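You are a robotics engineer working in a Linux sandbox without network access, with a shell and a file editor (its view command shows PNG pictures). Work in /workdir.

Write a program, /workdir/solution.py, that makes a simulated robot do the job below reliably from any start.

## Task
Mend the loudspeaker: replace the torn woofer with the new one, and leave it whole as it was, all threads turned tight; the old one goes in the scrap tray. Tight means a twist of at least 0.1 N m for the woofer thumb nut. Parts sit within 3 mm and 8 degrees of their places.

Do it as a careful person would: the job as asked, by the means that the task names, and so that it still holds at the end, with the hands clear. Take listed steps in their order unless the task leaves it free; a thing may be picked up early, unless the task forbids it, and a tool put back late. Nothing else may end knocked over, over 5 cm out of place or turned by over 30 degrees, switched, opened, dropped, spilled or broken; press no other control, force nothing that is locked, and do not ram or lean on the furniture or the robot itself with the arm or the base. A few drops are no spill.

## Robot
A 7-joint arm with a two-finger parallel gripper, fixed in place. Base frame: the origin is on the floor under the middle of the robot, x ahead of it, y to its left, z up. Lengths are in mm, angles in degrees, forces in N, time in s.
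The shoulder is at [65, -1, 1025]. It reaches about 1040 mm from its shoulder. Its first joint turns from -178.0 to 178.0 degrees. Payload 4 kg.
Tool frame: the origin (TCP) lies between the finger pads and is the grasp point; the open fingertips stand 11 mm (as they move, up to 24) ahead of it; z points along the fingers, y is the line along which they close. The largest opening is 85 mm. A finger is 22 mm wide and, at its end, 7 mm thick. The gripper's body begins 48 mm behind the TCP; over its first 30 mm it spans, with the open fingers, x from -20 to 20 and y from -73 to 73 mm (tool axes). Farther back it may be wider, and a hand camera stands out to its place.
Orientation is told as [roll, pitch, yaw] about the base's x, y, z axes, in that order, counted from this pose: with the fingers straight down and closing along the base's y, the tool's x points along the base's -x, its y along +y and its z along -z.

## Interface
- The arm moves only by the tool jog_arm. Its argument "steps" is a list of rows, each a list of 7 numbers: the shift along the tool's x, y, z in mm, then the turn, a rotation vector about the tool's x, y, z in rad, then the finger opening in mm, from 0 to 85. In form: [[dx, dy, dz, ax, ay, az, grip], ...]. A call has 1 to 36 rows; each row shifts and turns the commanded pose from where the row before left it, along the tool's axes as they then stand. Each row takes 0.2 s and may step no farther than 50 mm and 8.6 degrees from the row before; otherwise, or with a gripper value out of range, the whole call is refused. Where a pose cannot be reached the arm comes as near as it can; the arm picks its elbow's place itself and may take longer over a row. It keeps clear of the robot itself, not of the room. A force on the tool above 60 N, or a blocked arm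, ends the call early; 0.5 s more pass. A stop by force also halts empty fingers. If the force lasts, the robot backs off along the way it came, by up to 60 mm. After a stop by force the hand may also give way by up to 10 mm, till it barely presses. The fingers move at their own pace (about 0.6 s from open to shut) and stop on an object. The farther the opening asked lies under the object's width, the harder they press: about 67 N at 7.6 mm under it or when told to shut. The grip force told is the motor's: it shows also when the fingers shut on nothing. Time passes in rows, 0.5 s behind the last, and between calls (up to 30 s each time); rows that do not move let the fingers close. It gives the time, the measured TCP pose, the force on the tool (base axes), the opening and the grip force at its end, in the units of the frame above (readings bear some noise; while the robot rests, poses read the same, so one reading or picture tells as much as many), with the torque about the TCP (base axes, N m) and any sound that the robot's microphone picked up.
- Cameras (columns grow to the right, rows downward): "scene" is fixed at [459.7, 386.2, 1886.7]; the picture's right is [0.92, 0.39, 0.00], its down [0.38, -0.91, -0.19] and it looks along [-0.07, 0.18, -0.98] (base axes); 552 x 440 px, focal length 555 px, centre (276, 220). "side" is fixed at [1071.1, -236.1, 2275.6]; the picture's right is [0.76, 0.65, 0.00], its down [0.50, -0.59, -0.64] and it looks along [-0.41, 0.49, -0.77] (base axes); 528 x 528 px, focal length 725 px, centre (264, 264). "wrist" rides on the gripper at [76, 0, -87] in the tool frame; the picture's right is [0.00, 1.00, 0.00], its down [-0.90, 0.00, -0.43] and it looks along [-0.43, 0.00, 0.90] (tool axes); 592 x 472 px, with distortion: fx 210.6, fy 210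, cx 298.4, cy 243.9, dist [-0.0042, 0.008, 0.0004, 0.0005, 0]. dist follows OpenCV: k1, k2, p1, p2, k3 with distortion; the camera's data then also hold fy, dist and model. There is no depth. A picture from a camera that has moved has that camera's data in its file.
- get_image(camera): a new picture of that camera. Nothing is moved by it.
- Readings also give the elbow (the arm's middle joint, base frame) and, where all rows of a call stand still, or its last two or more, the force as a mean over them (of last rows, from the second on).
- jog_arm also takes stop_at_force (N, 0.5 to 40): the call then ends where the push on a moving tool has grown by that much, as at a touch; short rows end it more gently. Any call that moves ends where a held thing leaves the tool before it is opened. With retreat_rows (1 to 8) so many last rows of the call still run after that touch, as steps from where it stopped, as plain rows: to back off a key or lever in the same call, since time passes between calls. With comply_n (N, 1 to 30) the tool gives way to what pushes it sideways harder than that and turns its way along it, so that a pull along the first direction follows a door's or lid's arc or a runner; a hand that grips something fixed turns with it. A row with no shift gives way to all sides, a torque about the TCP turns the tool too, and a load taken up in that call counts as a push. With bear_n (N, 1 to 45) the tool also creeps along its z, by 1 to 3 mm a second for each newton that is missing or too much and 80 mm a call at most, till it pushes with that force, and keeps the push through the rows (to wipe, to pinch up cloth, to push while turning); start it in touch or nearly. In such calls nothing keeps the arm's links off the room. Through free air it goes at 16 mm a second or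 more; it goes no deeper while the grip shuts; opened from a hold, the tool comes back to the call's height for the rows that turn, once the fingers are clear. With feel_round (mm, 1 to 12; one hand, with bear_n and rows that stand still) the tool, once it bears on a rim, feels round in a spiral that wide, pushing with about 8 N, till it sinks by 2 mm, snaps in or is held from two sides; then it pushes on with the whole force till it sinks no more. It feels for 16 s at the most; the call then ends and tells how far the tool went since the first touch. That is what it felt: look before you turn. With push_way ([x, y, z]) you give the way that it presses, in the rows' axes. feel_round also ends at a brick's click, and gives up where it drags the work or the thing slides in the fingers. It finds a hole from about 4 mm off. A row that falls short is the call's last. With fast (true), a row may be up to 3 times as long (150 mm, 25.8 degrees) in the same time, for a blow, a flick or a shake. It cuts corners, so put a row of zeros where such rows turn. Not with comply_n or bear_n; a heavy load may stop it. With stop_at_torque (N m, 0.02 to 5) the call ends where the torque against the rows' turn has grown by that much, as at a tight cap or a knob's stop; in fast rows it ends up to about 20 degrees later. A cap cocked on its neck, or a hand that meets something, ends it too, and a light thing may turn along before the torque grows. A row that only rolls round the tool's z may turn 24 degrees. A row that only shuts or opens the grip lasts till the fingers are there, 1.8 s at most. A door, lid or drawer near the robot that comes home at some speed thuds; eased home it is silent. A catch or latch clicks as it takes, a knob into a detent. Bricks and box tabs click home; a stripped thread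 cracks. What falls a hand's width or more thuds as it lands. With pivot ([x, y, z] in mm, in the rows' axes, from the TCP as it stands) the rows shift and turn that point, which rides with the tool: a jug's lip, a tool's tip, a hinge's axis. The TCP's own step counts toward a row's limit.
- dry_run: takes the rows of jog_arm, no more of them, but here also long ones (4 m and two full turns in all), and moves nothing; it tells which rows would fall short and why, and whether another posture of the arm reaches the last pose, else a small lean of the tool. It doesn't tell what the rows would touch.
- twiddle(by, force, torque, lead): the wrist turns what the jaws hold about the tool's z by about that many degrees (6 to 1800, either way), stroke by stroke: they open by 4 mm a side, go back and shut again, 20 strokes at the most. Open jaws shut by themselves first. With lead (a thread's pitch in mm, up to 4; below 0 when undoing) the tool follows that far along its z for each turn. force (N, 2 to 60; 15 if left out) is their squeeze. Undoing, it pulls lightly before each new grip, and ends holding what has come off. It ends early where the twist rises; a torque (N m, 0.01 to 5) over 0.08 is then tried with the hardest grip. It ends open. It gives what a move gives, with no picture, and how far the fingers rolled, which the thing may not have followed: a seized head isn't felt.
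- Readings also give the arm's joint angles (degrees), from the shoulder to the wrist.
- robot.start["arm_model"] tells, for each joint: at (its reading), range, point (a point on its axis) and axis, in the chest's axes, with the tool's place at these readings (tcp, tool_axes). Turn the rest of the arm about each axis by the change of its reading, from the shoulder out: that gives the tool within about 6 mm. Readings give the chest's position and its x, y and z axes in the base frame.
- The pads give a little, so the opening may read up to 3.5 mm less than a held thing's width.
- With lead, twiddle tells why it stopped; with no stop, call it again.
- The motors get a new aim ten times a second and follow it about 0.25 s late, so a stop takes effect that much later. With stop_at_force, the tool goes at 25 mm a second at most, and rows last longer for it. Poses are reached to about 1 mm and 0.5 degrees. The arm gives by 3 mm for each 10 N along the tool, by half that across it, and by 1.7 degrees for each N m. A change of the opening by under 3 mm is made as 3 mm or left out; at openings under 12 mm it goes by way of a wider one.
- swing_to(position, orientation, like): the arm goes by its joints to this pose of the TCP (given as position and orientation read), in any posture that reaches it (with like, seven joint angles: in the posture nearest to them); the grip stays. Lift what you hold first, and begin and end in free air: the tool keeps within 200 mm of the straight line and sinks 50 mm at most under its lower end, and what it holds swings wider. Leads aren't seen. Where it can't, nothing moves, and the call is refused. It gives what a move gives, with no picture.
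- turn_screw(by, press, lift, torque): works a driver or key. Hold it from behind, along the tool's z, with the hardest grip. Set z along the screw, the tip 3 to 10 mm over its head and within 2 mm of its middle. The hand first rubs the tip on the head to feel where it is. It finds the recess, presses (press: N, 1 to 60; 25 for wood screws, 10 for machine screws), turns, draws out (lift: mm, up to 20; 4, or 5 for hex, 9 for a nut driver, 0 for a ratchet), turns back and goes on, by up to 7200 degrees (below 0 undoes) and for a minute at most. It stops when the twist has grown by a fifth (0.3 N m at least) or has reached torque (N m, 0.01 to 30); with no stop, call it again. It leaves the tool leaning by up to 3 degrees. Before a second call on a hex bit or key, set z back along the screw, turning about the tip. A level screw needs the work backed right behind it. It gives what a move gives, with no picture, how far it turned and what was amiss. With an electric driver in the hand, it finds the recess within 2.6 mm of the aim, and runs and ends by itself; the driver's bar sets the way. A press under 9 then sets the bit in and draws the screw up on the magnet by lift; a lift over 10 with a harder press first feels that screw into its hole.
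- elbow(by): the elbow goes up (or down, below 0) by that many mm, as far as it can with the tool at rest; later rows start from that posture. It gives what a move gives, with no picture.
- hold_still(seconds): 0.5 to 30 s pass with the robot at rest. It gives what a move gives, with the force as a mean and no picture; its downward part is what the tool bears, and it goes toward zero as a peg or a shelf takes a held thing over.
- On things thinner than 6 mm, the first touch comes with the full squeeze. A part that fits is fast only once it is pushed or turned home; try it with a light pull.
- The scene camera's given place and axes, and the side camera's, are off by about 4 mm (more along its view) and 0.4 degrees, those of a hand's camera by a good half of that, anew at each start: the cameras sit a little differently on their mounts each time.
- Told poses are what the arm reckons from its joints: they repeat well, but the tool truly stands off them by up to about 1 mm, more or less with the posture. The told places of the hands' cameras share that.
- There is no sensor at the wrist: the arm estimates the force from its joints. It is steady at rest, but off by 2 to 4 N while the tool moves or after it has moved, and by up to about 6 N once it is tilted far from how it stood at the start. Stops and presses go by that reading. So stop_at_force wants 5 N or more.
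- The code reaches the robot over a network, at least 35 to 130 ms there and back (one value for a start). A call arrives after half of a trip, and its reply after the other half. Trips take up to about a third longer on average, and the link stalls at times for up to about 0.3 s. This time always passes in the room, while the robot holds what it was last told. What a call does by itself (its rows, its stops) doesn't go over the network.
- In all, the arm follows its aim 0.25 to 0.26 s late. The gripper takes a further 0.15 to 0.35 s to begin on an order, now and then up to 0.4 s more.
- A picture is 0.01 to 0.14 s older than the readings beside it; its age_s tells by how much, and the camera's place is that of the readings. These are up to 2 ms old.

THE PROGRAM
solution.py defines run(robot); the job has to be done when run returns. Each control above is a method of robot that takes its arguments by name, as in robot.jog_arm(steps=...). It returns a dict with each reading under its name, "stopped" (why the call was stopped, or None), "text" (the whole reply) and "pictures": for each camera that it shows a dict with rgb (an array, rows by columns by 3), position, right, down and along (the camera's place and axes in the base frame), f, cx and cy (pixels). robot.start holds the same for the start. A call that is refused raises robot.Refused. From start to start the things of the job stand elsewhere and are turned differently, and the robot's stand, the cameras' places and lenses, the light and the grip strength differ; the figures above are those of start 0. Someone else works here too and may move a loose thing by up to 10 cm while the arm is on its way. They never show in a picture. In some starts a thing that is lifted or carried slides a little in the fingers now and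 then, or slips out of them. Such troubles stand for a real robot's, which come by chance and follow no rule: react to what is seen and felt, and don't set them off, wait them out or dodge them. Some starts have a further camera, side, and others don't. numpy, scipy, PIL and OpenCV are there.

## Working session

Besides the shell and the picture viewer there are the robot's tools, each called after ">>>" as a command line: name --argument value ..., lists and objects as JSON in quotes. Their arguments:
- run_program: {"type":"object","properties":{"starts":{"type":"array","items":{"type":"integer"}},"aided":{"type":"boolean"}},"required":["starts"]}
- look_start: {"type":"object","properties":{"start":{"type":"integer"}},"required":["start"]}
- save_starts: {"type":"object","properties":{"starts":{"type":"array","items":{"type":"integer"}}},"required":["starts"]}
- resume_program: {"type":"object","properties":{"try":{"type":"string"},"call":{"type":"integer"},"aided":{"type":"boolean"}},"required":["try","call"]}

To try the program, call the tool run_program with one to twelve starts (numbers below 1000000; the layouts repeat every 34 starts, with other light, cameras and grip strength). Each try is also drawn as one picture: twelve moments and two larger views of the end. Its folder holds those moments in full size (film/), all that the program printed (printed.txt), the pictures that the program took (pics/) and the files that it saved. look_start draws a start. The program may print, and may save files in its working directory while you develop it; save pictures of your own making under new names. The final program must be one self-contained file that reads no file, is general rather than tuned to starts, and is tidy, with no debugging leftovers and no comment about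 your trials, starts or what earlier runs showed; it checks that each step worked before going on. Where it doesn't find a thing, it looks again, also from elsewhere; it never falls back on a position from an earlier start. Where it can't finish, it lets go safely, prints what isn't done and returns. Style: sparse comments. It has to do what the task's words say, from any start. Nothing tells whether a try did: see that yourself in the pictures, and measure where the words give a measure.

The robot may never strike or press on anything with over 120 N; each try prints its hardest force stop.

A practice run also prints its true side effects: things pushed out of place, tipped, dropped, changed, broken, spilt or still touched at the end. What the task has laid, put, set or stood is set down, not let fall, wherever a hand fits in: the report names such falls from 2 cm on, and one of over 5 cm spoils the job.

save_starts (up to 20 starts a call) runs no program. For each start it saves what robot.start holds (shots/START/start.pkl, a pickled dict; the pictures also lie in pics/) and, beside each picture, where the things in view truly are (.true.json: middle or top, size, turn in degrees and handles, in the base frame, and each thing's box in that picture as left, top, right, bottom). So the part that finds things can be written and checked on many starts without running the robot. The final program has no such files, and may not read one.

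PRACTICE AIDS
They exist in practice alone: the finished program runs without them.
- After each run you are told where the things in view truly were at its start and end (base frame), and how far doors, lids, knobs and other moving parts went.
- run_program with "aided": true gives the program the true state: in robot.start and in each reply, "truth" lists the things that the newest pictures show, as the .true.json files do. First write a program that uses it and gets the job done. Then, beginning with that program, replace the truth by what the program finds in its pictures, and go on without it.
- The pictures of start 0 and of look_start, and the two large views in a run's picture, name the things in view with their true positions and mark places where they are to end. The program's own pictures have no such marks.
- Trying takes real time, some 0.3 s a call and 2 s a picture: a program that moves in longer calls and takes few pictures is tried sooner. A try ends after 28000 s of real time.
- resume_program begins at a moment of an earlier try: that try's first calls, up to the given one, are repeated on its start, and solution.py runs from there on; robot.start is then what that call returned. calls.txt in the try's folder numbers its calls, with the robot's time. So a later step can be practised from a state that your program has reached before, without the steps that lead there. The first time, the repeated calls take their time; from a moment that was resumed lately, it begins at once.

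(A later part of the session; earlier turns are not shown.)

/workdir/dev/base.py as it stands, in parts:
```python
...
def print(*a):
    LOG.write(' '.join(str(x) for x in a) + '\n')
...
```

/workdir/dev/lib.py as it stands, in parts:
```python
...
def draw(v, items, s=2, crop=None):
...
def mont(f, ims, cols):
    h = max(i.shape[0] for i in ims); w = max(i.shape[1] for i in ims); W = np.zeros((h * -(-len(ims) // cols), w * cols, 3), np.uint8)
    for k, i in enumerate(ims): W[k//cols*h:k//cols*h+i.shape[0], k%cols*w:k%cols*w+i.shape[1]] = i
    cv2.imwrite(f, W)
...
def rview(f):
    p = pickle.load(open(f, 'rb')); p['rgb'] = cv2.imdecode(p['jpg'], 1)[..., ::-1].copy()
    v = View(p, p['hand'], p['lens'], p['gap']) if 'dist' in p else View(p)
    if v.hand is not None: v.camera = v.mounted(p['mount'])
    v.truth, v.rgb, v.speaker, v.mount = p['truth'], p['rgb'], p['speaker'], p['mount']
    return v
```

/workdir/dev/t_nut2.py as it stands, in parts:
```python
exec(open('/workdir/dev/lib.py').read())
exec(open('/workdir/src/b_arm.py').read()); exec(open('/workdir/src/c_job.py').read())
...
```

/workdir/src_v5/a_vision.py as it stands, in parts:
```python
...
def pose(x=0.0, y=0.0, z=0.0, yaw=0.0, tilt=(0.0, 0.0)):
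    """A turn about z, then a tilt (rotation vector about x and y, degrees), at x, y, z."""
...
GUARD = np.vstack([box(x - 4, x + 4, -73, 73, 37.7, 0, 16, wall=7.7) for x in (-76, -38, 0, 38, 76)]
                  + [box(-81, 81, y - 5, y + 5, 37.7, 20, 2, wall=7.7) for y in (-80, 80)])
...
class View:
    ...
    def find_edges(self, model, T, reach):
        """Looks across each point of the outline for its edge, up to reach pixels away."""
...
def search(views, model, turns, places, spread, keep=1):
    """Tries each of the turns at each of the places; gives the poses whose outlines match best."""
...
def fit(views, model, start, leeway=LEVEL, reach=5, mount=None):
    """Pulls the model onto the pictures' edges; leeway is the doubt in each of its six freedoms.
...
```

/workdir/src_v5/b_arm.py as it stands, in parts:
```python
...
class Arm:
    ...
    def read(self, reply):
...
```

```bash
cd /workdir && cat src/a_vision.py
```

```text
"""Replace the torn woofer of a loudspeaker.

Poses are 4x4 matrices in the base frame. The speaker's frame lies on its top, in the middle of the
woofer, with x toward the tweeter; a fitted guard and a fitted woofer have that same frame. The
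hand's frame lies at the TCP: the fingers close along x, the camera is toward y, and z points back.
"""
from collections import namedtuple
from contextlib import contextmanager, suppress
from functools import partial

import cv2
import numpy as np
from scipy.optimize import minimize
from scipy.spatial.transform import Rotation


def pose(x=0.0, y=0.0, z=0.0, yaw=0.0, tilt=(0.0, 0.0)):
    """A turn about z, then a tilt (rotation vector about x and y, degrees), at x, y, z."""
    T = np.eye(4)
    T[:3, :3] = (Rotation.from_rotvec([*tilt, 0], degrees=True)
                 * Rotation.from_rotvec([0, 0, yaw], degrees=True)).as_matrix()
    T[:3, 3] = x, y, z
    return T


def parts(T):
    """The arguments of pose that give T."""
    axis = np.array([-T[1, 2], T[0, 2]])
    tilt = axis / max(np.linalg.norm(axis), 1e-9) * slant(T)
    level = pose(tilt=-tilt) @ T
    return (*T[:3, 3], np.degrees(np.arctan2(level[1, 0], level[0, 0])), tilt)


def slant(T):
    return np.degrees(np.arccos(np.clip(T[2, 2], -1, 1)))


def wrap(angle, period=360.0):
    return (angle + period / 2) % period - period / 2


def apply(T, points):
    return np.asarray(points, float) @ T[:3, :3].T + T[:3, 3]


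def shifted(T, x=0.0, y=0.0, z=0.0):
    return pose(x, y, z) @ T


def at_height(T, z):
    return shifted(T, z=z - T[2, 3])


def between(A, B):
    return np.linalg.inv(A) @ B


def apart(A, B):
    return np.linalg.norm(A[:3, 3] - B[:3, 3])


# ---------------------------------------------------------------- the parts' outlines
# A row is a point of an edge: place, outward normal, height of the wall under it, +1 where the
# inside is the brighter side and -1 where it is the darker, and the colour channel that shows it.

GREY, YELLOW, RED = range(3)
CORNERS = [(1, 1), (1, -1), (-1, -1), (-1, 1)]
STUD = 52.0


def edge_rows(xy, z, out, wall, sign, channel):
    n = len(xy)
    return np.column_stack([xy, np.full(n, z), np.broadcast_to(out, (n, 2)), np.zeros(n),
                            np.tile([wall, sign, channel], (n, 1))])


def ring(x, y, z, radius, n, wall=0.0, sign=1, channel=GREY):
    """A round edge; a radius below zero makes it a hole's."""
    a = (np.arange(n) + 0.5) * 2 * np.pi / n
    out = np.column_stack([np.cos(a), np.sin(a)])
    return edge_rows([x, y] + radius * out, z, out, wall, sign, channel)


def side(a, b, z, n, wall=0.0, sign=1, channel=GREY):
    """A straight edge with the inside on its left."""
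    d = np.subtract(b, a)
    xy = a + d * (np.arange(n)[:, None] + 0.5) / n
    return edge_rows(xy, z, [d[1], -d[0]] / np.linalg.norm(d), wall, sign, channel)


def box(x0, x1, y0, y1, z, nx, ny, **kind):
    c = [(x0, y0), (x1, y0), (x1, y1), (x0, y1)]
    return np.vstack([side(c[i], c[(i + 1) % 4], z, (nx, ny)[i % 2], **kind) for i in range(4)])


TWEETER = ring(130, 0, 3.3, 31.4, 40)
PANEL = box(-88, 168, -83, 83, 0, 30, 16, sign=-1, channel=RED)
SOCKETS = np.vstack([ring(76 * a, 80 * b, 5.2, r, 16) for a, b in CORNERS for r in (7.4, -4.2)])
SPEAKER = np.vstack([TWEETER, PANEL, SOCKETS])
GUARD = np.vstack([box(x - 4, x + 4, -73, 73, 37.7, 0, 16, wall=7.7) for x in (-76, -38, 0, 38, 76)]
                  + [box(-81, 81, y - 5, y + 5, 37.7, 20, 2, wall=7.7) for y in (-80, 80)])
FLANGE = np.vstack([box(-63, 63, -63, 63, 3, 12, 12), ring(0, 0, 11, 52.3, 40, wall=8, sign=-1),
                    ring(0, 0, 11, -43.7, 40, wall=7, sign=-1)]
                   + [ring(STUD * a, STUD * b, 3, -3.5, 10) for a, b in CORNERS])
CONE = ring(0, 0, 11, -43.7, 40, wall=7, sign=-1, channel=YELLOW)
NUT = np.vstack([ring(0, 0, 20, 8.9, 24), ring(0, 0, 20, -2.5, 12)])
NUT_BODY = [np.vstack([ring(0, 0, z + dz, r, 12)[:, :3] for dz in (0, 10)]) for z, r in ((0, 5.8), (10, 8.5))]
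TRAY = box(-85, 85, -85, 85, 20, 16, 16, wall=20, channel=RED)


def moved(model, T):
    return np.column_stack([apply(T, model[:, :3]), model[:, 3:6] @ T[:3, :3].T, model[:, 6:]])


def outline(model, T, eye):
    """Points, outward normals and tangents of a model at T, as its outline shows from eye."""
    P, out = apply(T, model[:, :3]), model[:, 3:6] @ T[:3, :3].T
    faces_eye = ((eye - P) * out).sum(1) > 0
    return P - np.outer(model[:, 6] * faces_eye, T[:3, 2]), out, np.cross(T[:3, 2], out)


def face_on(axis, sight):
    """1 where a flat part shows its face along these lines of sight, down to 0 where it is seen edge-on."""
    return np.clip(4 * (sight @ axis) / np.linalg.norm(sight, axis=-1) - 0.6, 0, 1)


# ---------------------------------------------------------------- pictures

def camera_pose(picture):
    return np.vstack([np.column_stack([picture[k] for k in ('right', 'down', 'along', 'position')]), [0, 0, 0, 1]])


def finger_tip(gap):
    return np.interp(gap, [26, 40, 60, 85], [24, 22.3, 19, 11])


class View:
    """A picture without lens distortion. Those of the wrist camera know the hand's pose too."""

    def __init__(self, picture, hand=None, lens=None, gap=None):
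        self.K = np.array([[picture['f'], 0, picture['cx']],
                           [0, picture.get('fy', picture['f']), picture['cy']], [0, 0, 1]], float)
        rgb = np.sqrt(np.asarray(picture['rgb'], np.float32) / 255)
        self.clear = np.ones(rgb.shape[:2], np.uint8)
        if picture.get('dist') is not None:
            dist = np.array(picture['dist'], float)
            rgb, self.clear = cv2.undistort(rgb, self.K, dist), cv2.undistort(self.clear, self.K, dist)
        r, g, b = cv2.split(rgb)
        self.image = cv2.merge([(r + g + b) / 3, (r + g) / 2 - b, r - g])
        self.told = camera_pose(picture) if hand is None else hand @ lens
        self.camera, self.hand = self.told, hand
        self.clear = cv2.erode(self.clear, np.ones((7, 7), np.uint8), borderValue=0)
        if hand is not None:
            self.mask_gripper(gap)

    def mask_gripper(self, gap):
        x, tip = gap / 2, -finger_tip(gap)
        hulls = [[(w, y, z) for w in (-45, 45) for y in (-30, 26) for z in (48, 80)]]
        for s in (-1, 1):
            hulls.append([(s * w, y, z) for w in (x - 1, x + 12) for y in (-14, 16) for z in (tip, 60)])
            hulls.append([(s * w, y, z) for y in (-17, 17)
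                          for w, z in ((x, tip + 40), (x + 24, tip + 34), (82, 64), (x, 75))])
        for hull in hulls:
            self.hide(apply(self.hand, hull))

    def fill(self, image, points, value):
        cv2.fillConvexPoly(image, cv2.convexHull((16 * self.project(points)).astype(np.int32)), value, shift=4)

    def hide(self, points):
        self.fill(self.clear, points, 0)

    def brass(self):
        """From 1 where the colour is that of brass to -1 where it is not; glare tells little."""
        grey, yellow, red = cv2.split(self.image)
        hue = cv2.GaussianBlur((yellow - red / 2) / (grey + 0.1), (0, 0), 0.7)
        return np.where(grey > 0.88, 0.2, np.clip((hue - 0.25) / 0.07, -1, 1)).astype(np.float32) * self.clear

    def mounted(self, error):
        """The camera's pose, given the error of its mount (mm and degrees, hand axes)."""
        R = self.hand[:3, :3]
        camera = shifted(self.told, *(R @ error[:3]))
        camera[:3, :3] = Rotation.from_rotvec(R @ error[3:], degrees=True).as_matrix() @ camera[:3, :3]
        return camera

    def project(self, points, camera=None):
        camera = self.camera if camera is None else camera
        q = (points - camera[:3, 3]) @ camera[:3, :3] @ self.K.T
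        return q[..., :2] / np.maximum(q[..., 2:], 1.0)

    def sample(self, image, uv):
        uv = uv.astype(np.float32)
        return cv2.remap(image, uv[..., 0], uv[..., 1], cv2.INTER_LINEAR)

    def edge_maps(self, centre, half, cell, spread, channels):
        """Per channel and direction, how clearly an edge runs there on the level plane through centre."""
        g = np.arange(-half, half + cell, cell)
        uv = self.project(np.dstack([*np.meshgrid(g, g), np.zeros((len(g),) * 2)]) + centre)
        plan, clear = self.sample(self.image, uv), self.sample(self.clear, uv) > 0
        maps = np.zeros((3, 16, len(g), len(g)), np.float32)
        reach = np.ones((2 * int(round(spread / cell)) + 1,) * 2, np.uint8)
        for c in channels:
            smooth = cv2.GaussianBlur(plan[..., c], (0, 0), 0.8)
            gy, gx = np.gradient(smooth)
            size = np.sqrt(gx ** 2 + gy ** 2 + 0.008 ** 2)
            for k in range(16):
                fall = -(gx * np.cos(k * np.pi / 8) + gy * np.sin(k * np.pi / 8)) / size
                best = cv2.dilate((np.clip(fall, 0, 1) ** 4 * clear).astype(np.float32), reach)
                maps[c, k] = np.where(clear, cv2.GaussianBlur(best, (0, 0), 0.6 * spread / cell), 0.25)
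        return maps

    def find_edges(self, model, T, reach):
        """Looks across each point of the outline for its edge, up to reach pixels away."""
        P, out, along = outline(model, T, self.camera[:3, 3])
        uv = self.project(P)
        tangent = self.project(P + 0.3 * along) - uv
        tangent /= np.maximum(np.linalg.norm(tangent, axis=1, keepdims=True), 1e-9)
        normal = tangent[:, ::-1] * [1, -1]
        normal *= np.sign(((self.project(P + 0.3 * out) - uv) * normal).sum(1, keepdims=True))
        s, rows = np.arange(-reach - 1, reach + 1.1, 0.5), np.arange(len(P))
        across = uv[:, None] + normal[:, None] * s[:, None]
        profile = sum(self.sample(self.image, across + k * tangent[:, None]) for k in (-1, 0, 1)) / 3
        profile = profile[rows, :, model[:, 8].astype(int)] * model[:, 7:8]
        fall, s = profile[:, :-2] - profile[:, 2:], s[2:-2]
        before, at, after = fall[:, :-2], fall[:, 1:-1], fall[:, 2:]
        peak = at * ((at >= before) & (at > after))
        i = np.argmax(peak * np.exp(-0.5 * (s / reach) ** 2), 1)
        a, b, c = before[rows, i], at[rows, i], after[rows, i]
        offset = np.clip(s[i] + 0.25 * (a - c) / np.minimum(a - 2 * b + c, -1e-6), -reach, reach)
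        visible = self.sample(self.clear, uv[:, None])[:, 0] * face_on(T[:3, 2], self.camera[:3, 3] - P)
        weight = visible * np.clip((peak[rows, i] - 0.01) / 0.03, 0, 1)
        return apply(np.linalg.inv(T), P), uv + normal * offset[:, None], normal, weight, offset, visible


def search(views, model, turns, places, spread, keep=1):
    """Tries each of the turns at each of the places; gives the poses whose outlines match best."""
    places = np.asarray(places, np.float32)
    model = model[::max(1, len(model) // 90)]
    centre = (places.min(0) + places.max(0)) / 2 + [0, 0, np.median(model[:, 2])]
    half = np.ptp(places[:, :2], axis=0).max() / 2 + 1.3 * np.abs(model[:, :2]).max() + 10
    cell, channel = spread / 2, model[:, 8].astype(int)
    score = np.zeros((len(turns), len(places)), np.float32)
    for view in views:
        maps, eye = view.edge_maps(centre, half, cell, spread, set(channel)), view.camera[:3, 3]
        n = maps.shape[-1]
        origin = ((eye - centre)[:2] + half) / cell + 0.5
        for i, turn in enumerate(turns):
            P, out, along = outline(model, shifted(turn, *places.mean(0)), eye)
            ray = P - eye
            normal = np.cross(along, ray)[:, :2]
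            normal *= (np.sign((np.cross(along, ray) * out).sum(1)) * model[:, 7])[:, None]
            layer = channel * 16 + np.round(np.arctan2(normal[:, 1], normal[:, 0]) * 8 / np.pi).astype(int) % 16
            x, y, z = (np.add.outer(places[:, k] - places[:, k].mean(), ray[:, k].astype(np.float32))
                       for k in range(3))
            scale = np.float32((centre[2] - eye[2]) / cell) / np.minimum(z, -1)
            u, v = (np.clip(q * scale + np.float32(o), 0, n - 1).astype(np.int32) for q, o in zip((x, y), origin))
            match = maps.ravel()[(layer * n + v) * n + u].mean(1)
            score[i] += (match - 0.2) * face_on(turn[:3, 2], eye - places)
    best = []
    for index in np.argsort(-score, axis=None)[:400 * keep]:
        T = shifted(turns[index // len(places)], *places[index % len(places)])
        if all(apart(T, B) > 4 * spread or np.abs(T[:3, :3] - B[:3, :3]).max() > 0.4 for B in best):
            best.append(T)
            if len(best) == keep:
                break
    return best


def grid(centre, half, step, heights=(0,)):
    g = np.arange(-(half // step), half // step + 1) * step
    return np.array([(x, y, z) for x in g for y in g for z in heights if np.hypot(x, y) <= half]) + centre


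LEVEL = (50, 50, 1e-3, 1e-3, 1e-3, 20)
FREE = (50, 50, 20, 10, 10, 20)


def fit(views, model, start, leeway=LEVEL, reach=5, mount=None):
    """Pulls the model onto the pictures' edges; leeway is the doubt in each of its six freedoms.

    Gives the pose and the share of the outline that matches. With mount, the error of the wrist
    camera's mount is solved for as well and written back into it.
    """
    def place(x):
        return start @ pose(*x[:3], x[5], x[3:5])

    def misses(x):
        T = place(x)
        return np.concatenate([
            ((view.project(apply(T, P), None if mount is None else view.mounted(x[6:])) - uv) * normal).sum(1)
            for view, (P, uv, normal, *_) in zip(views, found)])

    x, doubt = np.zeros(6), np.array(leeway, float)
    if mount is not None:
        x, doubt = np.r_[x, mount], np.r_[doubt, 3, 3, 4, 0.3, 0.3, 0.3]
    for width in (*np.geomspace(reach, 2, 6), 2, 2):
        found = [view.find_edges(model, place(x), round(width)) for view in views]
        weight = np.concatenate([f[3] for f in found])
        for _ in range(2):
            r = misses(x)
            J = np.column_stack([misses(x + 1e-3 * d) - r for d in np.eye(len(x))]) / 1e-3
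            w = weight / (1 + (r / (0.25 * width)) ** 2)
            x = x - np.linalg.solve(J.T @ (J * w[:, None]) + np.diag(doubt ** -2.0), J.T @ (w * r) + x / doubt ** 2)
        if mount is not None:
            mount[:] = x[6:]
            for view in views:
                view.camera = view.mounted(mount)
    hits = (weight * (np.abs(misses(x)) < 1.0)).sum()
    return place(x), hits / max(sum(f[5].sum() for f in found), 0.5 * len(views) * len(model))


def fit_loose_nut(views, places):
    """The pose of a nut lying any way up on or a little over one of the places, and how well brass fills it."""
    maps = [view.brass() for view in views]
    middles = np.vstack([places + [0, 0, 10], places + [0, 0, 18]])
    blobs = sum(view.sample(cv2.GaussianBlur(m, (0, 0), 4.5), view.project(middles).reshape(2, -1, 2))
                for view, m in zip(views, maps))
    middle, floor = middles[np.argmax(blobs)], places[np.argmax(blobs) % len(places), 2]

    def place(x):
        return pose(*middle + x[:3], tilt=6 * x[3:]) @ pose(z=-11)

    def cover(x):
        T, brass, area = place(x), 0, 1
        for view, m in zip(views, maps):
            mask = np.zeros(m.shape, np.uint8)
            for body in NUT_BODY:
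                view.fill(mask, apply(T, body), 1)
            n = cv2.countNonZero(mask)
            brass, area = brass + n * cv2.mean(m, mask)[0], area + n
        return brass, area

    def cost(x):
        afloat = abs(apply(place(x), np.vstack(NUT_BODY))[:, 2].min() - floor)
        return -cover(x)[0] / (1 + 0.015 * afloat)

    def refine(x, step, calls):
        simplex = np.vstack([x, x + step * np.eye(5)])
        return minimize(cost, x, method='Nelder-Mead', options={'initial_simplex': simplex, 'maxfev': calls})

    tilts = [(0, 0), (30, 0)] + [(14 * np.cos(a), 14 * np.sin(a)) for a in np.arange(8) * np.pi / 4]
    x = min((refine(np.array([0, 0, 0, *tilt]), 4, 150) for tilt in tilts), key=lambda r: r.fun).x
    x = refine(x, 1.5, 200).x
    return place(x), np.divide(*cover(x))
```

```bash
cd /workdir && cat src/b_arm.py dev/tail.py dev/lib.py
```

```text
# ---------------------------------------------------------------- the arm

class Trouble(Exception):
    """A step did not work."""


class Dropped(Trouble):
    """What the fingers held is gone."""


FLIP = np.array([[0, 1, 0, 0], [1, 0, 0, 0], [0, 0, -1, 0], [0, 0, 0, 1]], float)
MOST_LEAN = 66.0


class Arm:
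    def __init__(self, robot):
        self.robot, self.grip = robot, 85.0
        self.holding, self.snapped = None, False
        self.mount = np.zeros(6)
        self.read(robot.start)
        self.aim = self.hand
        self.lens = between(self.hand, camera_pose(robot.start['pictures']['wrist']))
        model = robot.start['arm_model']
        shoulder, elbow, wrist = (np.array(model['point'][i]) for i in (1, 3, 5))
        self.shoulder = np.add(robot.start['chest position'], [*model['point'][0][:2], shoulder[2]])
        self.span = np.linalg.norm(elbow - shoulder) + np.linalg.norm(wrist - elbow)
        self.length = np.linalg.norm(wrist - model['tcp'])

    def read(self, reply):
        self.reply, self.gap, self.roll = reply, reply['finger_gap'], reply['joint angles'][6]
        self.hand = pose(*reply['position'])
        self.hand[:3, :3] = Rotation.from_euler('xyz', reply['orientation'], degrees=True).as_matrix()
        self.hand = self.hand @ pose(yaw=90)
        self.snapped |= any('heard' in line and 'snap' in line for line in reply['text'].splitlines())
        if self.holding and ('left the tool' in reply['text'] or self.gap < self.holding - 3):
            self.holding, self.aim = None, self.hand
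            raise Dropped('it slipped out of the fingers')
        return reply

    def order(self, name, **arguments):
        try:
            return self.read(getattr(self.robot, name)(**arguments))
        except self.robot.Refused as refusal:
            self.aim = self.hand
            raise Trouble(f'the robot refused: {refusal}') from refusal

    def call(self, name, **arguments):
        reply = self.order(name, **arguments)
        self.aim = self.hand
        return reply

    def look(self):
        self.call('hold_still', seconds=0.5)
        view = View(self.robot.get_image(camera='wrist')['pictures']['wrist'], self.hand, self.lens, self.gap)
        view.camera = view.mounted(self.mount)
        return view

    def bearing(self, T):
        x, y = T[:2, 3] - self.shoulder[:2]
        return np.degrees(np.arctan2(y, x))

    def slack(self, T):
        """How much farther than to T the arm could stretch."""
        return self.span - np.linalg.norm(apply(T, [0, 0, self.length]) - self.shoulder)

    def within_reach(self, T):
        inward = self.shoulder[:2] - T[:2, 3]
        while self.slack(T) < 8:
            T = shifted(T, *(4 * inward / np.linalg.norm(inward)))
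        return T

    def rows(self, start, goal, step, angle=8.4):
        """Rows along the straight line, turning the way that keeps the last joint off its stops."""
        (*p, yaw, tilt), (*q, end_yaw, end_tilt) = parts(start), parts(goal)
        swing = wrap(self.bearing(goal) - self.bearing(start))
        turn = wrap(self.roll + end_yaw - yaw - swing) - self.roll + swing
        n = int(max(apart(start, goal) / step, (abs(turn) + np.linalg.norm(end_tilt - tilt)) / angle)) + 1
        way = [pose(*(p + f * np.subtract(q, p)), yaw + f * turn, tilt + f * (end_tilt - tilt))
               for f in np.linspace(0, 1, n + 1)]
        steps = [FLIP @ between(A, B) @ FLIP for A, B in zip(way, way[1:])]
        return [[*D[:3, 3], *Rotation.from_matrix(D[:3, :3]).as_rotvec(), self.grip] for D in steps]

    def reaches(self, goal):
        if self.slack(goal) < 8 or slant(goal) > MOST_LEAN:
            return False
        steps = np.array(self.rows(self.aim, goal, 100, 20), float).tolist()
        return 'fall short' not in self.robot.dry_run(steps=steps)['text']

    def jog(self, rows, **options):
        """Runs the rows; true if they were cut short."""
        for i in range(0, len(rows), 36):
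            reply = self.order('jog_arm', steps=np.array(rows[i:i + 36], float).tolist(), **options)
            if reply['stopped'] or 'out of reach' in reply['text']:
                self.aim = self.hand
                return True
        return False

    def move(self, goal, grip=None, step=45.0):
        if grip in (None, self.grip) and np.allclose(goal, self.aim, atol=1e-3):
            return
        self.grip = self.grip if grip is None else grip
        rows, self.aim = self.rows(self.aim, goal, step), goal
        if self.jog(rows) and apart(self.hand, goal) > 5:
            raise Trouble('the arm was stopped on its way')

    def rise(self, z):
        if self.aim[2, 3] < z - 1:
            upright = self.aim if slant(self.aim) < 30 else pose(*parts(self.aim)[:4])
            self.move(self.within_reach(at_height(upright, z)))

    def trim(self, tolerance=0.4):
        """Works off what is left between the aim and the hand, coming to it from above each time."""
        still = [[0, 0, 0, 0, 0, 0, self.grip]] * 2
        self.jog(still)
        for gain in (1.0, 0.7, 0.7, 0.5, 0.5):
            *miss, yaw, tilt = parts(between(self.hand, self.aim))
            if max(np.hypot(*miss[:2]), abs(miss[2]) / 3, abs(yaw), np.linalg.norm(tilt) / 2) < tolerance:
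                break
            goal = self.hand @ pose(*gain * np.array([*miss, yaw]), gain * tilt)
            above = goal @ pose(z=2.9)
            self.jog(self.rows(self.hand, above, 45) + self.rows(above, goal, 1) + still)

    def touch(self, goal, force=7.0, step=1.5):
        """Goes toward goal until something pushes back; true if something did."""
        rows, self.aim = self.rows(self.aim, goal, step), goal
        cut = self.jog(rows, stop_at_force=force)
        if cut and not self.reply['stopped'] and apart(self.hand, goal) > 5:
            raise Trouble('the arm does not reach')
        return bool(self.reply['stopped'])

    def bear(self, force, rows=3, **options):
        return self.call('jog_arm', steps=[[0, 0, 0, 0, 0, 0, self.grip]] * rows, bear_n=force, **options)

    def fingers(self, opening):
        self.grip = opening
        self.jog([[0, 0, 0, 0, 0, 0, opening]])

    def stroke(self, degrees, grip, lift=0.0, before=0.0, after=0.0, **options):
        """Sets the fingers and turns the hand about its own axis, anticlockwise seen from above."""
        n = int(abs(degrees) / 25.5) + 1
        rows = [[0, 0, -before, 0, 0, 0, self.grip]] * bool(before) + [[0, 0, 0, 0, 0, 0, grip]]
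        rows += [[0, 0, -lift / n, 0, 0, -np.radians(degrees) / n, grip]] * n
        rows += [[0, 0, -after, 0, 0, 0, grip]] * bool(after)
        self.grip, self.aim = grip, self.aim @ pose(z=before + lift + after, yaw=degrees)
        return self.jog(rows, fast=True, **options)

    def swing(self, bearing, yaw):
        """Goes by the joints to a high pose in that direction, elbow up."""
        a = np.radians(bearing)
        place = self.shoulder + [430 * np.cos(a), 430 * np.sin(a), 95]
        self.call('swing_to', position=place.tolist(), orientation=[0, 0, float(wrap(yaw - 90))],
                  like=[float(bearing), 15, 0, 75, 0, 90, float(wrap(90 - bearing + yaw))])


# ======== development harness (not part of the program) ========
import pickle as _pk, traceback as _tb, functools as _ft
_LOG = open('log.txt', 'w', buffering=1)
_J = {'job': None, 'n': 0}
def _log(*a): _LOG.write(' '.join(str(x) for x in a) + '\n')
_STD = ('time_s','position','orientation','force','ft_torque','finger_gap','finger_force','joint angles','elbow','chest','joints allow','mean force')
def _sh(T, rel=True):
    j = _J['job']
    if rel and j is not None and j.speaker is not None: T = between(j.speaker, T)
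    p = parts(T); return '(%.1f %.1f %.1f y%.1f t%.1f,%.1f)' % (*p[:4], *p[4])
def _fmt(x):
    if isinstance(x, np.ndarray) and x.shape == (4, 4): return _sh(x)
    if isinstance(x, Part): return x.name
    if isinstance(x, np.ndarray): return 'arr%d' % len(x) if x.size > 8 else str(np.round(x, 2))
    if isinstance(x, (tuple, list)): return '[' + ' '.join(_fmt(y) for y in x[:6]) + ']'
    if isinstance(x, (float, np.floating)): return '%.2f' % x
    if isinstance(x, View): return 'v%s' % getattr(x, 'n', '')
    return str(x)[:40]
class _Proxy:
    def __init__(s, r): s.r, s.start, s.Refused = r, r.start, r.Refused
    def __getattr__(s, name):
        def f(**kw):
            _J['n'] += 1
            try: rep = getattr(s.r, name)(**kw)
            except s.r.Refused as e:
                _log('  #%d' % _J['n'], name, 'REFUSED', e); raise
            if name == 'dry_run': _log('  #%d dry' % _J['n'], rep['text'][:200].replace('\n', ' ')); return rep
            if name == 'get_image': H = _J['job'].arm.hand
            else: H = pose(*rep['position']); H[:3, :3] = Rotation.from_euler('xyz', rep['orientation'], degrees=True).as_matrix(); H = H @ pose(yaw=90)
            ex = [x[:150] for x in rep['text'].split('\n') if not x.startswith(_STD)]
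            o = ' '.join('%s=%s' % (k, _fmt(v)) for k, v in kw.items() if k != 'steps')
            j = _J['job']
            if name == 'get_image':
                _log('  #%d' % _J['n'], 'PIC', kw['camera'])
                if j is not None:
                    p = dict(rep['pictures'][kw['camera']]); p['jpg'] = cv2.imencode('.png', p.pop('rgb')[..., ::-1])[1]
                    p.update(hand=H, lens=j.arm.lens, gap=j.arm.gap, mount=j.arm.mount.copy(), speaker=j.speaker, truth=rep.get('truth'))
                    _pk.dump(p, open('v%d.pkl' % _J['n'], 'wb'))
                    if rep.get('truth') and j.speaker is not None:
                        _log('     truth', ' '.join('%s%s/%d' % (t['name'].split()[0][:3] if 'nut' not in t['name'] else 'nut', tuple(int(round(c)) for c in apply(np.linalg.inv(j.speaker), t['centre'])), t['tilt']) for t in rep['truth'] if 'centre' in t and 'tilt' in t and any(w in t['name'] for w in ('woofer', 'guard', 'tray'))).replace(', ', ','))
            else:
                _log('  #%d' % _J['n'], name[:3], len(kw.get('steps', [])), o, 't%.0f' % rep['time_s'], _sh(H), 'F', rep['force'], 'Tz', rep['ft_torque'][2], 'gap', rep['finger_gap'], rep['finger_force'], 'j7', rep['joint angles'][6], 'ez%d' % rep['elbow'][2], ex or '')
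            return rep
        return f
def _wrap(f, name, pre):
    @_ft.wraps(f)
    def g(*a, **k):
        args = ' '.join(_fmt(x) for x in a if not isinstance(x, (Job, Arm)))
        if pre:
            _log('>', name, args, '#%d' % _J['n'])
            if _J['job'] is not None: _pk.dump({k: v for k, v in vars(_J['job']).items() if k not in ('robot', 'arm', 'part', 'trouble')} | {'arm': {k: v for k, v in vars(_J['job'].arm).items() if k not in ('robot', 'reply')}}, open('state%d.pkl' % _J['n'], 'wb'))
        try: r = f(*a, **k)
        except Trouble as e:
            _log('! ', name, type(e).__name__, e); raise
        if r is not None or not pre: _log('   =', name, args if not pre else '', '->', _fmt(r), ('mount ' + _fmt(k['mount'])) if 'mount' in k else '', 'held ' + _sh(_J['job'].held, False) if name in ('check_grip', 'take') else 'seen ' + _sh(_J['job'].seen) if name == 'locate' else '')
        return r
    return g
_STEPS = ('find_speaker', 'remove_guard', 'remove_nut', 'scrap_woofer', 'fit_woofer', 'fit_nut', 'fit_guard')
for _n in _STEPS: setattr(Job, _n, _wrap(getattr(Job, _n), _n, True))
for _n in ('calibrate', 'track_speaker', 'spot', 'spot_fallen', 'spot_nut', 'find', 'take', 'check_grip', 'set_down', 'seat', 'stand_up', 'retrieve', 'locate', 'undo', 'tighten', 'put_back', 'bring'):
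    if hasattr(Job, _n): setattr(Job, _n, _wrap(getattr(Job, _n), _n, False))
_fit0 = fit
def fit(views, model, start, *a, **k):
    r = _fit0(views, model, start, *a, **k)
    _log('     fit', len(views), 'views', len(model), _sh(r[0]), 'q%.2f' % r[1], ('mount ' + _fmt(k['mount'])) if 'mount' in k else '')
    return r
_init0 = Job.__init__
def _init(self, robot):
    _init0(self, robot); _J['job'] = self
Job.__init__ = _init
_run0 = run
def run(robot):
    try: _run0(_Proxy(robot))
    except Exception: _log(_tb.format_exc()); print(_tb.format_exc()[-600:])
import sys, json, glob, pickle, time
import numpy as np, cv2
np.set_printoptions(suppress=True, precision=2, linewidth=170)
exec(open('/workdir/src/a_vision.py').read())
def wview(f, gap=85, mount=None):
    p = pickle.load(open(f, 'rb')); T = np.eye(4); T[:3,:3] = p['R']; T[:3,3] = p['tcp']
    H = T @ np.array([[0,1,0,0],[1,0,0,0],[0,0,-1,0],[0,0,0,1.]]); v = View(p, H, between(H, camera_pose(p)), gap); v.truth = p.get('truth'); v.rgb = p['rgb']
    if mount is not None: v.camera = v.mounted(mount)
    return v
def tr(v, name): return [t for t in v.truth if t['name'] == name]
def draw(v, items, s=2, crop=None):
    im = np.clip(v.image[..., 0:1] + 0 * v.image, 0, 1)
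    L, Y, R = cv2.split(v.image); b = L - 2 * Y / 3; rg = b + Y; im = np.dstack([b, rg - R / 2, rg + R / 2])
    im = (255 * np.clip(im, 0, 1) ** 1.3).astype(np.uint8); im[v.clear == 0, 0] = np.maximum(im[v.clear == 0, 0], 110)
    im = cv2.resize(im, None, fx=s, fy=s, interpolation=cv2.INTER_CUBIC)
    for (m, T), col in zip(items, [(0,255,0),(0,0,255),(255,255,0),(255,0,255)]*5):
        for p in v.project(outline(m, T, v.camera[:3,3])[0]):
            if np.abs(p).max() < 3000: cv2.circle(im, tuple(int(c) for c in (p + .5) * s), 1, col, -1)
    if crop: im = im[crop[1]*s:crop[3]*s, crop[0]*s:crop[2]*s]
    return im
def mont(f, ims, cols):
    h = max(i.shape[0] for i in ims); w = max(i.shape[1] for i in ims); W = np.zeros((h * -(-len(ims) // cols), w * cols, 3), np.uint8)
    for k, i in enumerate(ims): W[k//cols*h:k//cols*h+i.shape[0], k%cols*w:k%cols*w+i.shape[1]] = i
    cv2.imwrite(f, W)
def show(T): p = parts(T); return np.round([*p[:4], *p[4]], 2)

def rview(f):
    p = pickle.load(open(f, 'rb')); p['rgb'] = cv2.imdecode(p['jpg'], 1)[..., ::-1].copy()
    v = View(p, p['hand'], p['lens'], p['gap']) if 'dist' in p else View(p)
    if v.hand is not None: v.camera = v.mounted(p['mount'])
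    v.truth, v.rgb, v.speaker, v.mount = p['truth'], p['rgb'], p['speaker'], p['mount']
    return v
```

```bash
cd /workdir && python3 - <<'E'
import glob,re
rows=[]
for f in sorted(glob.glob('runs/02[1-4]*/log.txt')+glob.glob('runs/01[6-9]*/log.txt')):
    L=open(f).read().split('\n')
    step=None
    for i,l in enumerate(L):
        if l.startswith('>'): step=l.split()[1]
        if 'check_grip' in l and step=='fit_guard':
            fits=[x for x in L[max(0,i-7):i] if x.strip().startswith('fit')][-5:]
            qs=[re.search(r'\((\S+) (\S+) (\S+) y(\S+).*q(\S+)',x).groups() for x in fits]
            print(f.split('/')[1], ' '.join('%s/%s'%(q[4],q[0]) for q in qs), l.split('->')[-1][:70])
E
```

```text
016_start11 0.66/0.6 0.43/0.7 0.50/0.5 0.50/-37.5 0.54/38.2  0.69  held (0.3 1.1 -44.8 y0.0 t0.5,-0.4)
016_start14 0.66/-0.4 0.42/-0.4 0.51/-0.6 0.49/-38.5 0.54/37.6  4.22  held (0.1 1.9 -49.3 y0.0 t3.4,-0.0)
016_start15 0.74/-0.9 0.43/-0.9 0.57/-1.1 0.54/-38.9 0.68/37.0  0.44  held (-0.1 0.5 -44.2 y-0.0 t0.2,0.1)
016_start17 0.69/0.6 0.38/0.4 0.39/0.5 0.52/-37.4 0.60/38.6  0.61  held (0.2 0.5 -44.4 y0.4 t0.4,-0.2)
016_start18 0.64/0.3 0.40/0.4 0.51/0.1 0.51/-37.7 0.55/38.2  0.58  held (0.3 0.9 -45.1 y0.2 t0.4,-0.1)
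016_start26 0.68/0.3 0.39/0.2 0.50/0.4 0.52/-37.8 0.58/38.3  0.41  held (0.1 -0.4 -44.4 y0.2 t-0.3,-0.0)
016_start28 0.66/-0.5 0.39/-0.5 0.53/-0.3 0.52/-38.5 0.57/37.5  4.27  held (0.1 2.6 -48.2 y-0.1 t3.5,-0.1)
016_start29 0.62/-0.6 0.40/-0.6 0.49/-0.5 0.49/-38.6 0.52/37.3  0.76  held (0.4 0.8 -46.2 y0.2 t0.8,-0.1)
016_start3 0.59/0.8 0.36/0.9 0.37/0.9 0.46/-37.3 0.51/38.9  0.22  held (0.1 -0.4 -44.7 y-0.1 t-0.6,-0.5)
016_start30 0.66/-0.4 0.36/-0.4 0.37/-0.4 0.52/-38.4 0.60/37.6  4.13  held (-0.1 1.7 -47.4 y0.0 t3.7,0.2)
016_start4 0.65/0.4 0.40/0.3 0.49/0.2 0.52/-37.7 0.55/38.2  0.48  held (0.3 0.8 -44.4 y0.2 t0.4,0.1)
016_start6 0.63/0.0 0.38/0.1 0.50/0.2 0.50/-38.0 0.53/37.9  4.03  held (-0.0 2.1 -48.1 y-0.3 t2.9,0.2)
024_start1 0.64/0.1 0.37/0.2 0.48/0.3 0.47/-37.8 0.61/38.1  1.39  held (-0.3 0.6 -46.0 y-0.3 t0.5,0.4)
024_start10 0.63/0.8 0.35/0.7 0.44/1.1 0.48/-37.1 0.51/38.8  1.62  held (-0.3 -0.4 -46.1 y-0.1 t0.2,0.4)
024_start12 0.70/-0.4 0.43/-0.4 0.49/-0.5 0.51/-38.5 0.59/37.6  4.09  held (0.1 2.4 -47.8 y0.0 t3.7,-0.0)
024_start15 0.76/-0.9 0.45/-1.0 0.53/-1.1 0.57/-39.0 0.67/37.0  0.18  held (-0.1 0.3 -45.1 y-0.0 t-0.1,-0.0)
024_start19 0.68/0.3 0.38/0.5 0.36/0.3 0.52/-37.7 0.56/38.1  0.91  held (-0.2 -0.3 -45.9 y0.0 t-0.3,0.2)
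024_start2 0.70/0.7 0.40/0.7 0.51/0.7 0.54/-37.3 0.59/38.6  0.45  held (0.1 0.2 -45.5 y0.2 t-0.4,-0.2)
024_start22 0.69/-0.3 0.39/-0.3 0.43/0.1 0.52/-38.3 0.62/37.8  0.61  held (-0.2 0.2 -46.3 y0.0 t-0.2,0.3)
024_start26 0.66/0.1 0.42/0.1 0.54/0.1 0.53/-37.9 0.60/38.2  0.25  held (0.1 -0.4 -44.3 y0.1 t-0.4,-0.2)
024_start28 0.73/0.4 0.45/0.4 0.56/0.5 0.56/-37.6 0.61/38.4  0.07  held (0.0 0.1 -52.5 y-0.1 t0.0,-0.1)
024_start32 0.65/0.5 0.40/0.6 0.36/0.5 0.50/-37.5 0.51/38.4  0.65  held (0.1 0.9 -44.2 y0.2 t0.5,-0.2)
024_start4 0.66/-0.6 0.41/-0.6 0.52/-0.8 0.51/-38.6 0.53/37.3  0.09  held (-0.0 -0.5 -45.1 y0.2 t0.0,0.3)
024_start7 0.66/-0.8 0.39/-0.8 0.46/-0.8 0.48/-38.8 0.64/37.2  0.87  held (-0.1 0.5 -45.5 y-0.1 t-0.2,0.1)
```

```bash
cd /workdir && grep -n "check_grip" -B8 runs/024_start7/log.txt | tail -10 | cut -c1-170; ls runs/026_start1036 runs/025_start1036 runs/025_start1036/pics | head -80
```

```text
--
1185-  #685 hol 0 seconds=0.50 t1925 (-0.8 0.2 72.8 y0.1 t0.0,-0.1) F [-0.9, 1.6, 0.6] Tz -0.07 gap 8.0 34.5 j7 3.9 ez1391 
1186-  #686 PIC wrist
1187-     truth new(1,-1,-19)/0 nut(-53,-53,13)/0 nut(-53,51,13)/0 nut(52,-52,13)/0 nut(51,52,13)/0 spe(-2,1,46)/0 tor(302,16,-65)/0 scr(303,15,-88)/0
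1188-     fit 1 views 248 (-0.8 0.8 27.3 y-0.1 t-0.2,0.0) q0.66 
1189-     fit 1 views 248 (-0.8 -5.2 27.3 y-0.0 t-0.4,-0.0) q0.39 
1190-     fit 1 views 248 (-0.8 7.7 27.2 y0.0 t-0.2,-0.1) q0.46 
1191-     fit 1 views 248 (-38.8 0.9 27.2 y-0.1 t-0.1,-0.1) q0.48 
1192-     fit 1 views 248 (37.2 0.9 27.1 y-0.0 t0.0,-0.0) q0.64 
1193:   = check_grip  -> 0.87  held (-0.1 0.5 -45.5 y-0.1 t-0.2,0.1)
runs/025_start1036:
calls.txt
film
film.png
pics
printed.txt
solution.py

runs/025_start1036/pics:
000_scene.json
000_scene.png
000_side.json
000_side.png
000_wrist.json
000_wrist.png
005_wrist.json
005_wrist.png
009_wrist.json
009_wrist.png
013_wrist.json
013_wrist.png
016_wrist.json
016_wrist.png
021_wrist.json
021_wrist.png
028_wrist.json
028_wrist.png
034_wrist.json
034_wrist.png
054_wrist.json
054_wrist.png
060_wrist.json
060_wrist.png
066_wrist.json
066_wrist.png
072_wrist.json
072_wrist.png
075_wrist.json
075_wrist.png
081_wrist.json
081_wrist.png
125_wrist.json
125_wrist.png
131_wrist.json
131_wrist.png
136_wrist.json
136_wrist.png
179_wrist.json
179_wrist.png
184_wrist.json
184_wrist.png
189_wrist.json
189_wrist.png
229_wrist.json
229_wrist.png
234_wrist.json
234_wrist.png
239_wrist.json
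239_wrist.png
275_wrist.json
275_wrist.png
280_wrist.json
280_wrist.png
285_wrist.json
285_wrist.png
291_wrist.json
291_wrist.png
307_wrist.json
307_wrist.png
313_wrist.json
313_wrist.png
318_wrist.json
318_wrist.png
323_wrist.json
323_wrist.png
328_wrist.json
328_wrist.png
333_wrist.json
333_wrist.png
339_wrist.json
```

```bash
cd /workdir && cat > dev/t_bar.py <<'E'
exec(open('/workdir/dev/lib.py').read())
import re
def cases():
    for f in sorted(glob.glob('runs/024*/log.txt')+glob.glob('runs/016*/log.txt')):
        L=open(f).read().split('\n'); step=None
        for i,l in enumerate(L):
            if l.startswith('>'): step=l.split()[1]
            if 'check_grip' in l and step=='fit_guard':
                n=[x for x in L[i-9:i] if 'PIC' in x][-1].split()[0][1:]
                yield f.split('/')[1], f.replace('log.txt','v%s.pkl'%n)
if __name__=='__main__':
    ims=[]
    for name,f in cases():
        v=rview(f)
        T0=v.hand@pose(z=-45)
        out=[]
        for s in (0,-38,38):
            T,q=fit([v],GUARD,T0@pose(s),(0.5,4,3,3,0.5,2),8)
            _,_,_,w,off,vis=v.find_edges(GUARD,T,2)
            hit=w*(np.abs(off)<1)
            per=[(hit[32*k:32*k+32].sum()/max(vis[32*k:32*k+32].sum(),1e-3),vis[32*k:32*k+32].sum()) for k in range(5)]
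            out.append('q%.2f ['%q+' '.join('%.1f/%d'%p for p in per)+']')
            if s==0: Tt=T
            if s==38: Tw=T
        print(name,' '.join(out))
        if name in('024_start7','024_start1'): ims.append(draw(v,[(GUARD,Tt),(GUARD,Tw)],1.5 and 2))
    mont('dev/ev.png',ims,2)
E
python3 dev/t_bar.py
```

```text
016_start11 q0.65 [0.3/20 0.9/16 0.7/18 0.7/16 0.4/22] q0.49 [0.0/26 0.3/20 0.9/16 0.7/18 0.8/16] q0.54 [0.9/16 0.6/18 0.7/16 0.1/22 0.4/26]
016_start14 q0.65 [0.3/22 1.0/17 0.4/13 0.6/17 0.5/21] q0.50 [0.0/26 0.3/22 1.0/17 0.5/14 0.7/17] q0.55 [1.0/17 0.5/14 0.6/17 0.5/21 0.1/26]
016_start15 q0.73 [0.4/20 1.0/16 0.6/11 0.7/16 0.5/20] q0.54 [0.0/26 0.4/20 1.0/16 0.6/11 0.7/16] q0.68 [1.0/16 0.6/11 0.7/16 0.5/20 0.6/26]
016_start17 q0.69 [0.2/20 1.0/16 0.6/10 0.7/16 0.5/20] q0.52 [0.0/25 0.2/20 1.0/16 0.6/10 0.7/16] q0.61 [1.0/16 0.6/10 0.7/16 0.5/20 0.1/24]
016_start18 q0.64 [0.2/20 0.9/16 0.6/11 0.7/16 0.3/20] q0.51 [0.0/23 0.2/20 0.9/16 0.6/11 0.7/16] q0.55 [0.8/16 0.5/11 0.8/16 0.2/20 0.2/25]
016_start26 q0.68 [0.2/20 1.0/16 0.7/15 0.6/16 0.4/20] q0.53 [0.0/23 0.1/20 1.0/16 0.7/15 0.6/16] q0.58 [1.0/16 0.7/15 0.6/16 0.4/20 0.0/24]
016_start28 q0.66 [0.3/20 0.9/17 0.7/14 0.8/16 0.4/22] q0.52 [0.0/26 0.3/20 0.9/17 0.7/14 0.8/16] q0.57 [0.9/17 0.7/14 0.8/16 0.4/22 0.1/25]
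016_start29 q0.62 [0.2/22 1.0/18 0.5/14 0.8/17 0.4/22] q0.49 [0.0/26 0.2/22 1.0/18 0.5/14 0.8/17] q0.53 [1.0/17 0.4/14 0.8/17 0.4/22 0.2/26]
016_start3 q0.58 [0.2/20 1.0/16 0.5/11 0.7/16 0.4/20] q0.46 [0.0/24 0.2/20 0.9/16 0.5/11 0.7/16] q0.52 [0.9/16 0.5/11 0.7/16 0.4/20 0.1/23]
016_start30 q0.66 [0.2/22 1.0/16 0.6/13 0.7/17 0.4/22] q0.52 [0.0/24 0.2/22 1.0/16 0.5/13 0.7/17] q0.60 [1.0/16 0.5/13 0.7/17 0.4/22 0.1/24]
016_start4 q0.65 [0.2/20 0.9/16 0.7/18 0.8/16 0.4/20] q0.51 [0.0/25 0.2/20 0.9/16 0.7/18 0.8/16] q0.54 [0.9/16 0.7/18 0.8/16 0.3/20 0.0/26]
016_start6 q0.63 [0.3/20 0.9/16 0.7/15 0.8/16 0.3/20] q0.50 [0.0/26 0.3/20 0.9/16 0.7/15 0.8/16] q0.51 [0.9/16 0.6/15 0.8/16 0.3/20 0.2/26]
024_start1 q0.64 [0.2/22 0.9/17 0.5/10 0.7/17 0.4/22] q0.48 [0.0/26 0.2/22 0.9/17 0.4/10 0.8/17] q0.61 [0.9/17 0.4/10 0.7/17 0.4/22 0.5/26]
024_start10 q0.63 [0.2/20 0.9/16 0.6/10 0.7/16 0.3/20] q0.48 [0.0/24 0.2/20 0.9/16 0.5/10 0.7/16] q0.51 [0.9/16 0.5/11 0.7/16 0.3/20 0.1/24]
024_start12 q0.70 [0.2/22 0.9/17 0.6/15 0.8/17 0.5/22] q0.51 [0.0/26 0.2/22 0.9/17 0.6/15 0.8/17] q0.59 [0.9/17 0.6/15 0.8/17 0.5/22 0.1/26]
024_start15 q0.76 [0.5/20 1.0/16 0.7/13 0.7/16 0.4/20] q0.57 [0.0/26 0.5/20 1.0/16 0.7/13 0.7/16] q0.67 [1.0/16 0.7/13 0.7/17 0.4/20 0.5/26]
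024_start19 q0.68 [0.3/22 1.0/17 0.5/14 0.7/16 0.5/22] q0.51 [0.0/26 0.3/22 1.0/16 0.5/14 0.7/16] q0.55 [1.0/17 0.4/14 0.7/17 0.3/22 0.2/25]
024_start2 q0.70 [0.3/22 1.0/16 0.7/16 0.8/17 0.4/22] q0.53 [0.0/25 0.2/22 1.0/16 0.6/15 0.8/17] q0.59 [1.0/16 0.6/13 0.8/17 0.1/22 0.5/26]
024_start22 q0.69 [0.4/22 1.0/17 0.5/10 0.8/17 0.3/22] q0.52 [0.0/26 0.4/22 1.0/17 0.5/10 0.8/17] q0.62 [1.0/17 0.5/10 0.8/17 0.3/22 0.4/26]
024_start26 q0.67 [0.1/20 1.0/16 0.7/15 0.8/16 0.4/20] q0.53 [0.0/23 0.1/20 1.0/16 0.7/15 0.8/16] q0.56 [1.0/16 0.7/16 0.8/16 0.2/20 0.1/24]
024_start28 q0.40 [0.3/20 0.1/16 0.6/13 0.5/16 0.5/20] q0.57 [0.0/26 0.5/21 1.0/17 0.7/19 0.8/17] q0.28 [0.1/16 0.2/17 0.5/16 0.4/20 0.1/24]
024_start32 q0.66 [0.2/21 1.0/16 0.6/10 0.8/16 0.4/20] q0.50 [0.0/25 0.2/21 1.0/16 0.6/10 0.8/16] q0.54 [0.8/16 0.7/10 0.7/16 0.1/22 0.2/25]
024_start4 q0.66 [0.2/20 0.9/16 0.7/18 0.7/16 0.4/20] q0.52 [0.0/25 0.2/20 0.9/16 0.7/18 0.7/16] q0.55 [0.9/16 0.7/18 0.7/16 0.4/20 0.1/26]
024_start7 q0.66 [0.2/20 0.9/16 0.6/13 0.7/16 0.4/20] q0.48 [0.0/24 0.2/20 0.9/16 0.5/12 0.7/16] q0.63 [0.9/16 0.5/13 0.7/16 0.4/20 0.5/24]
```

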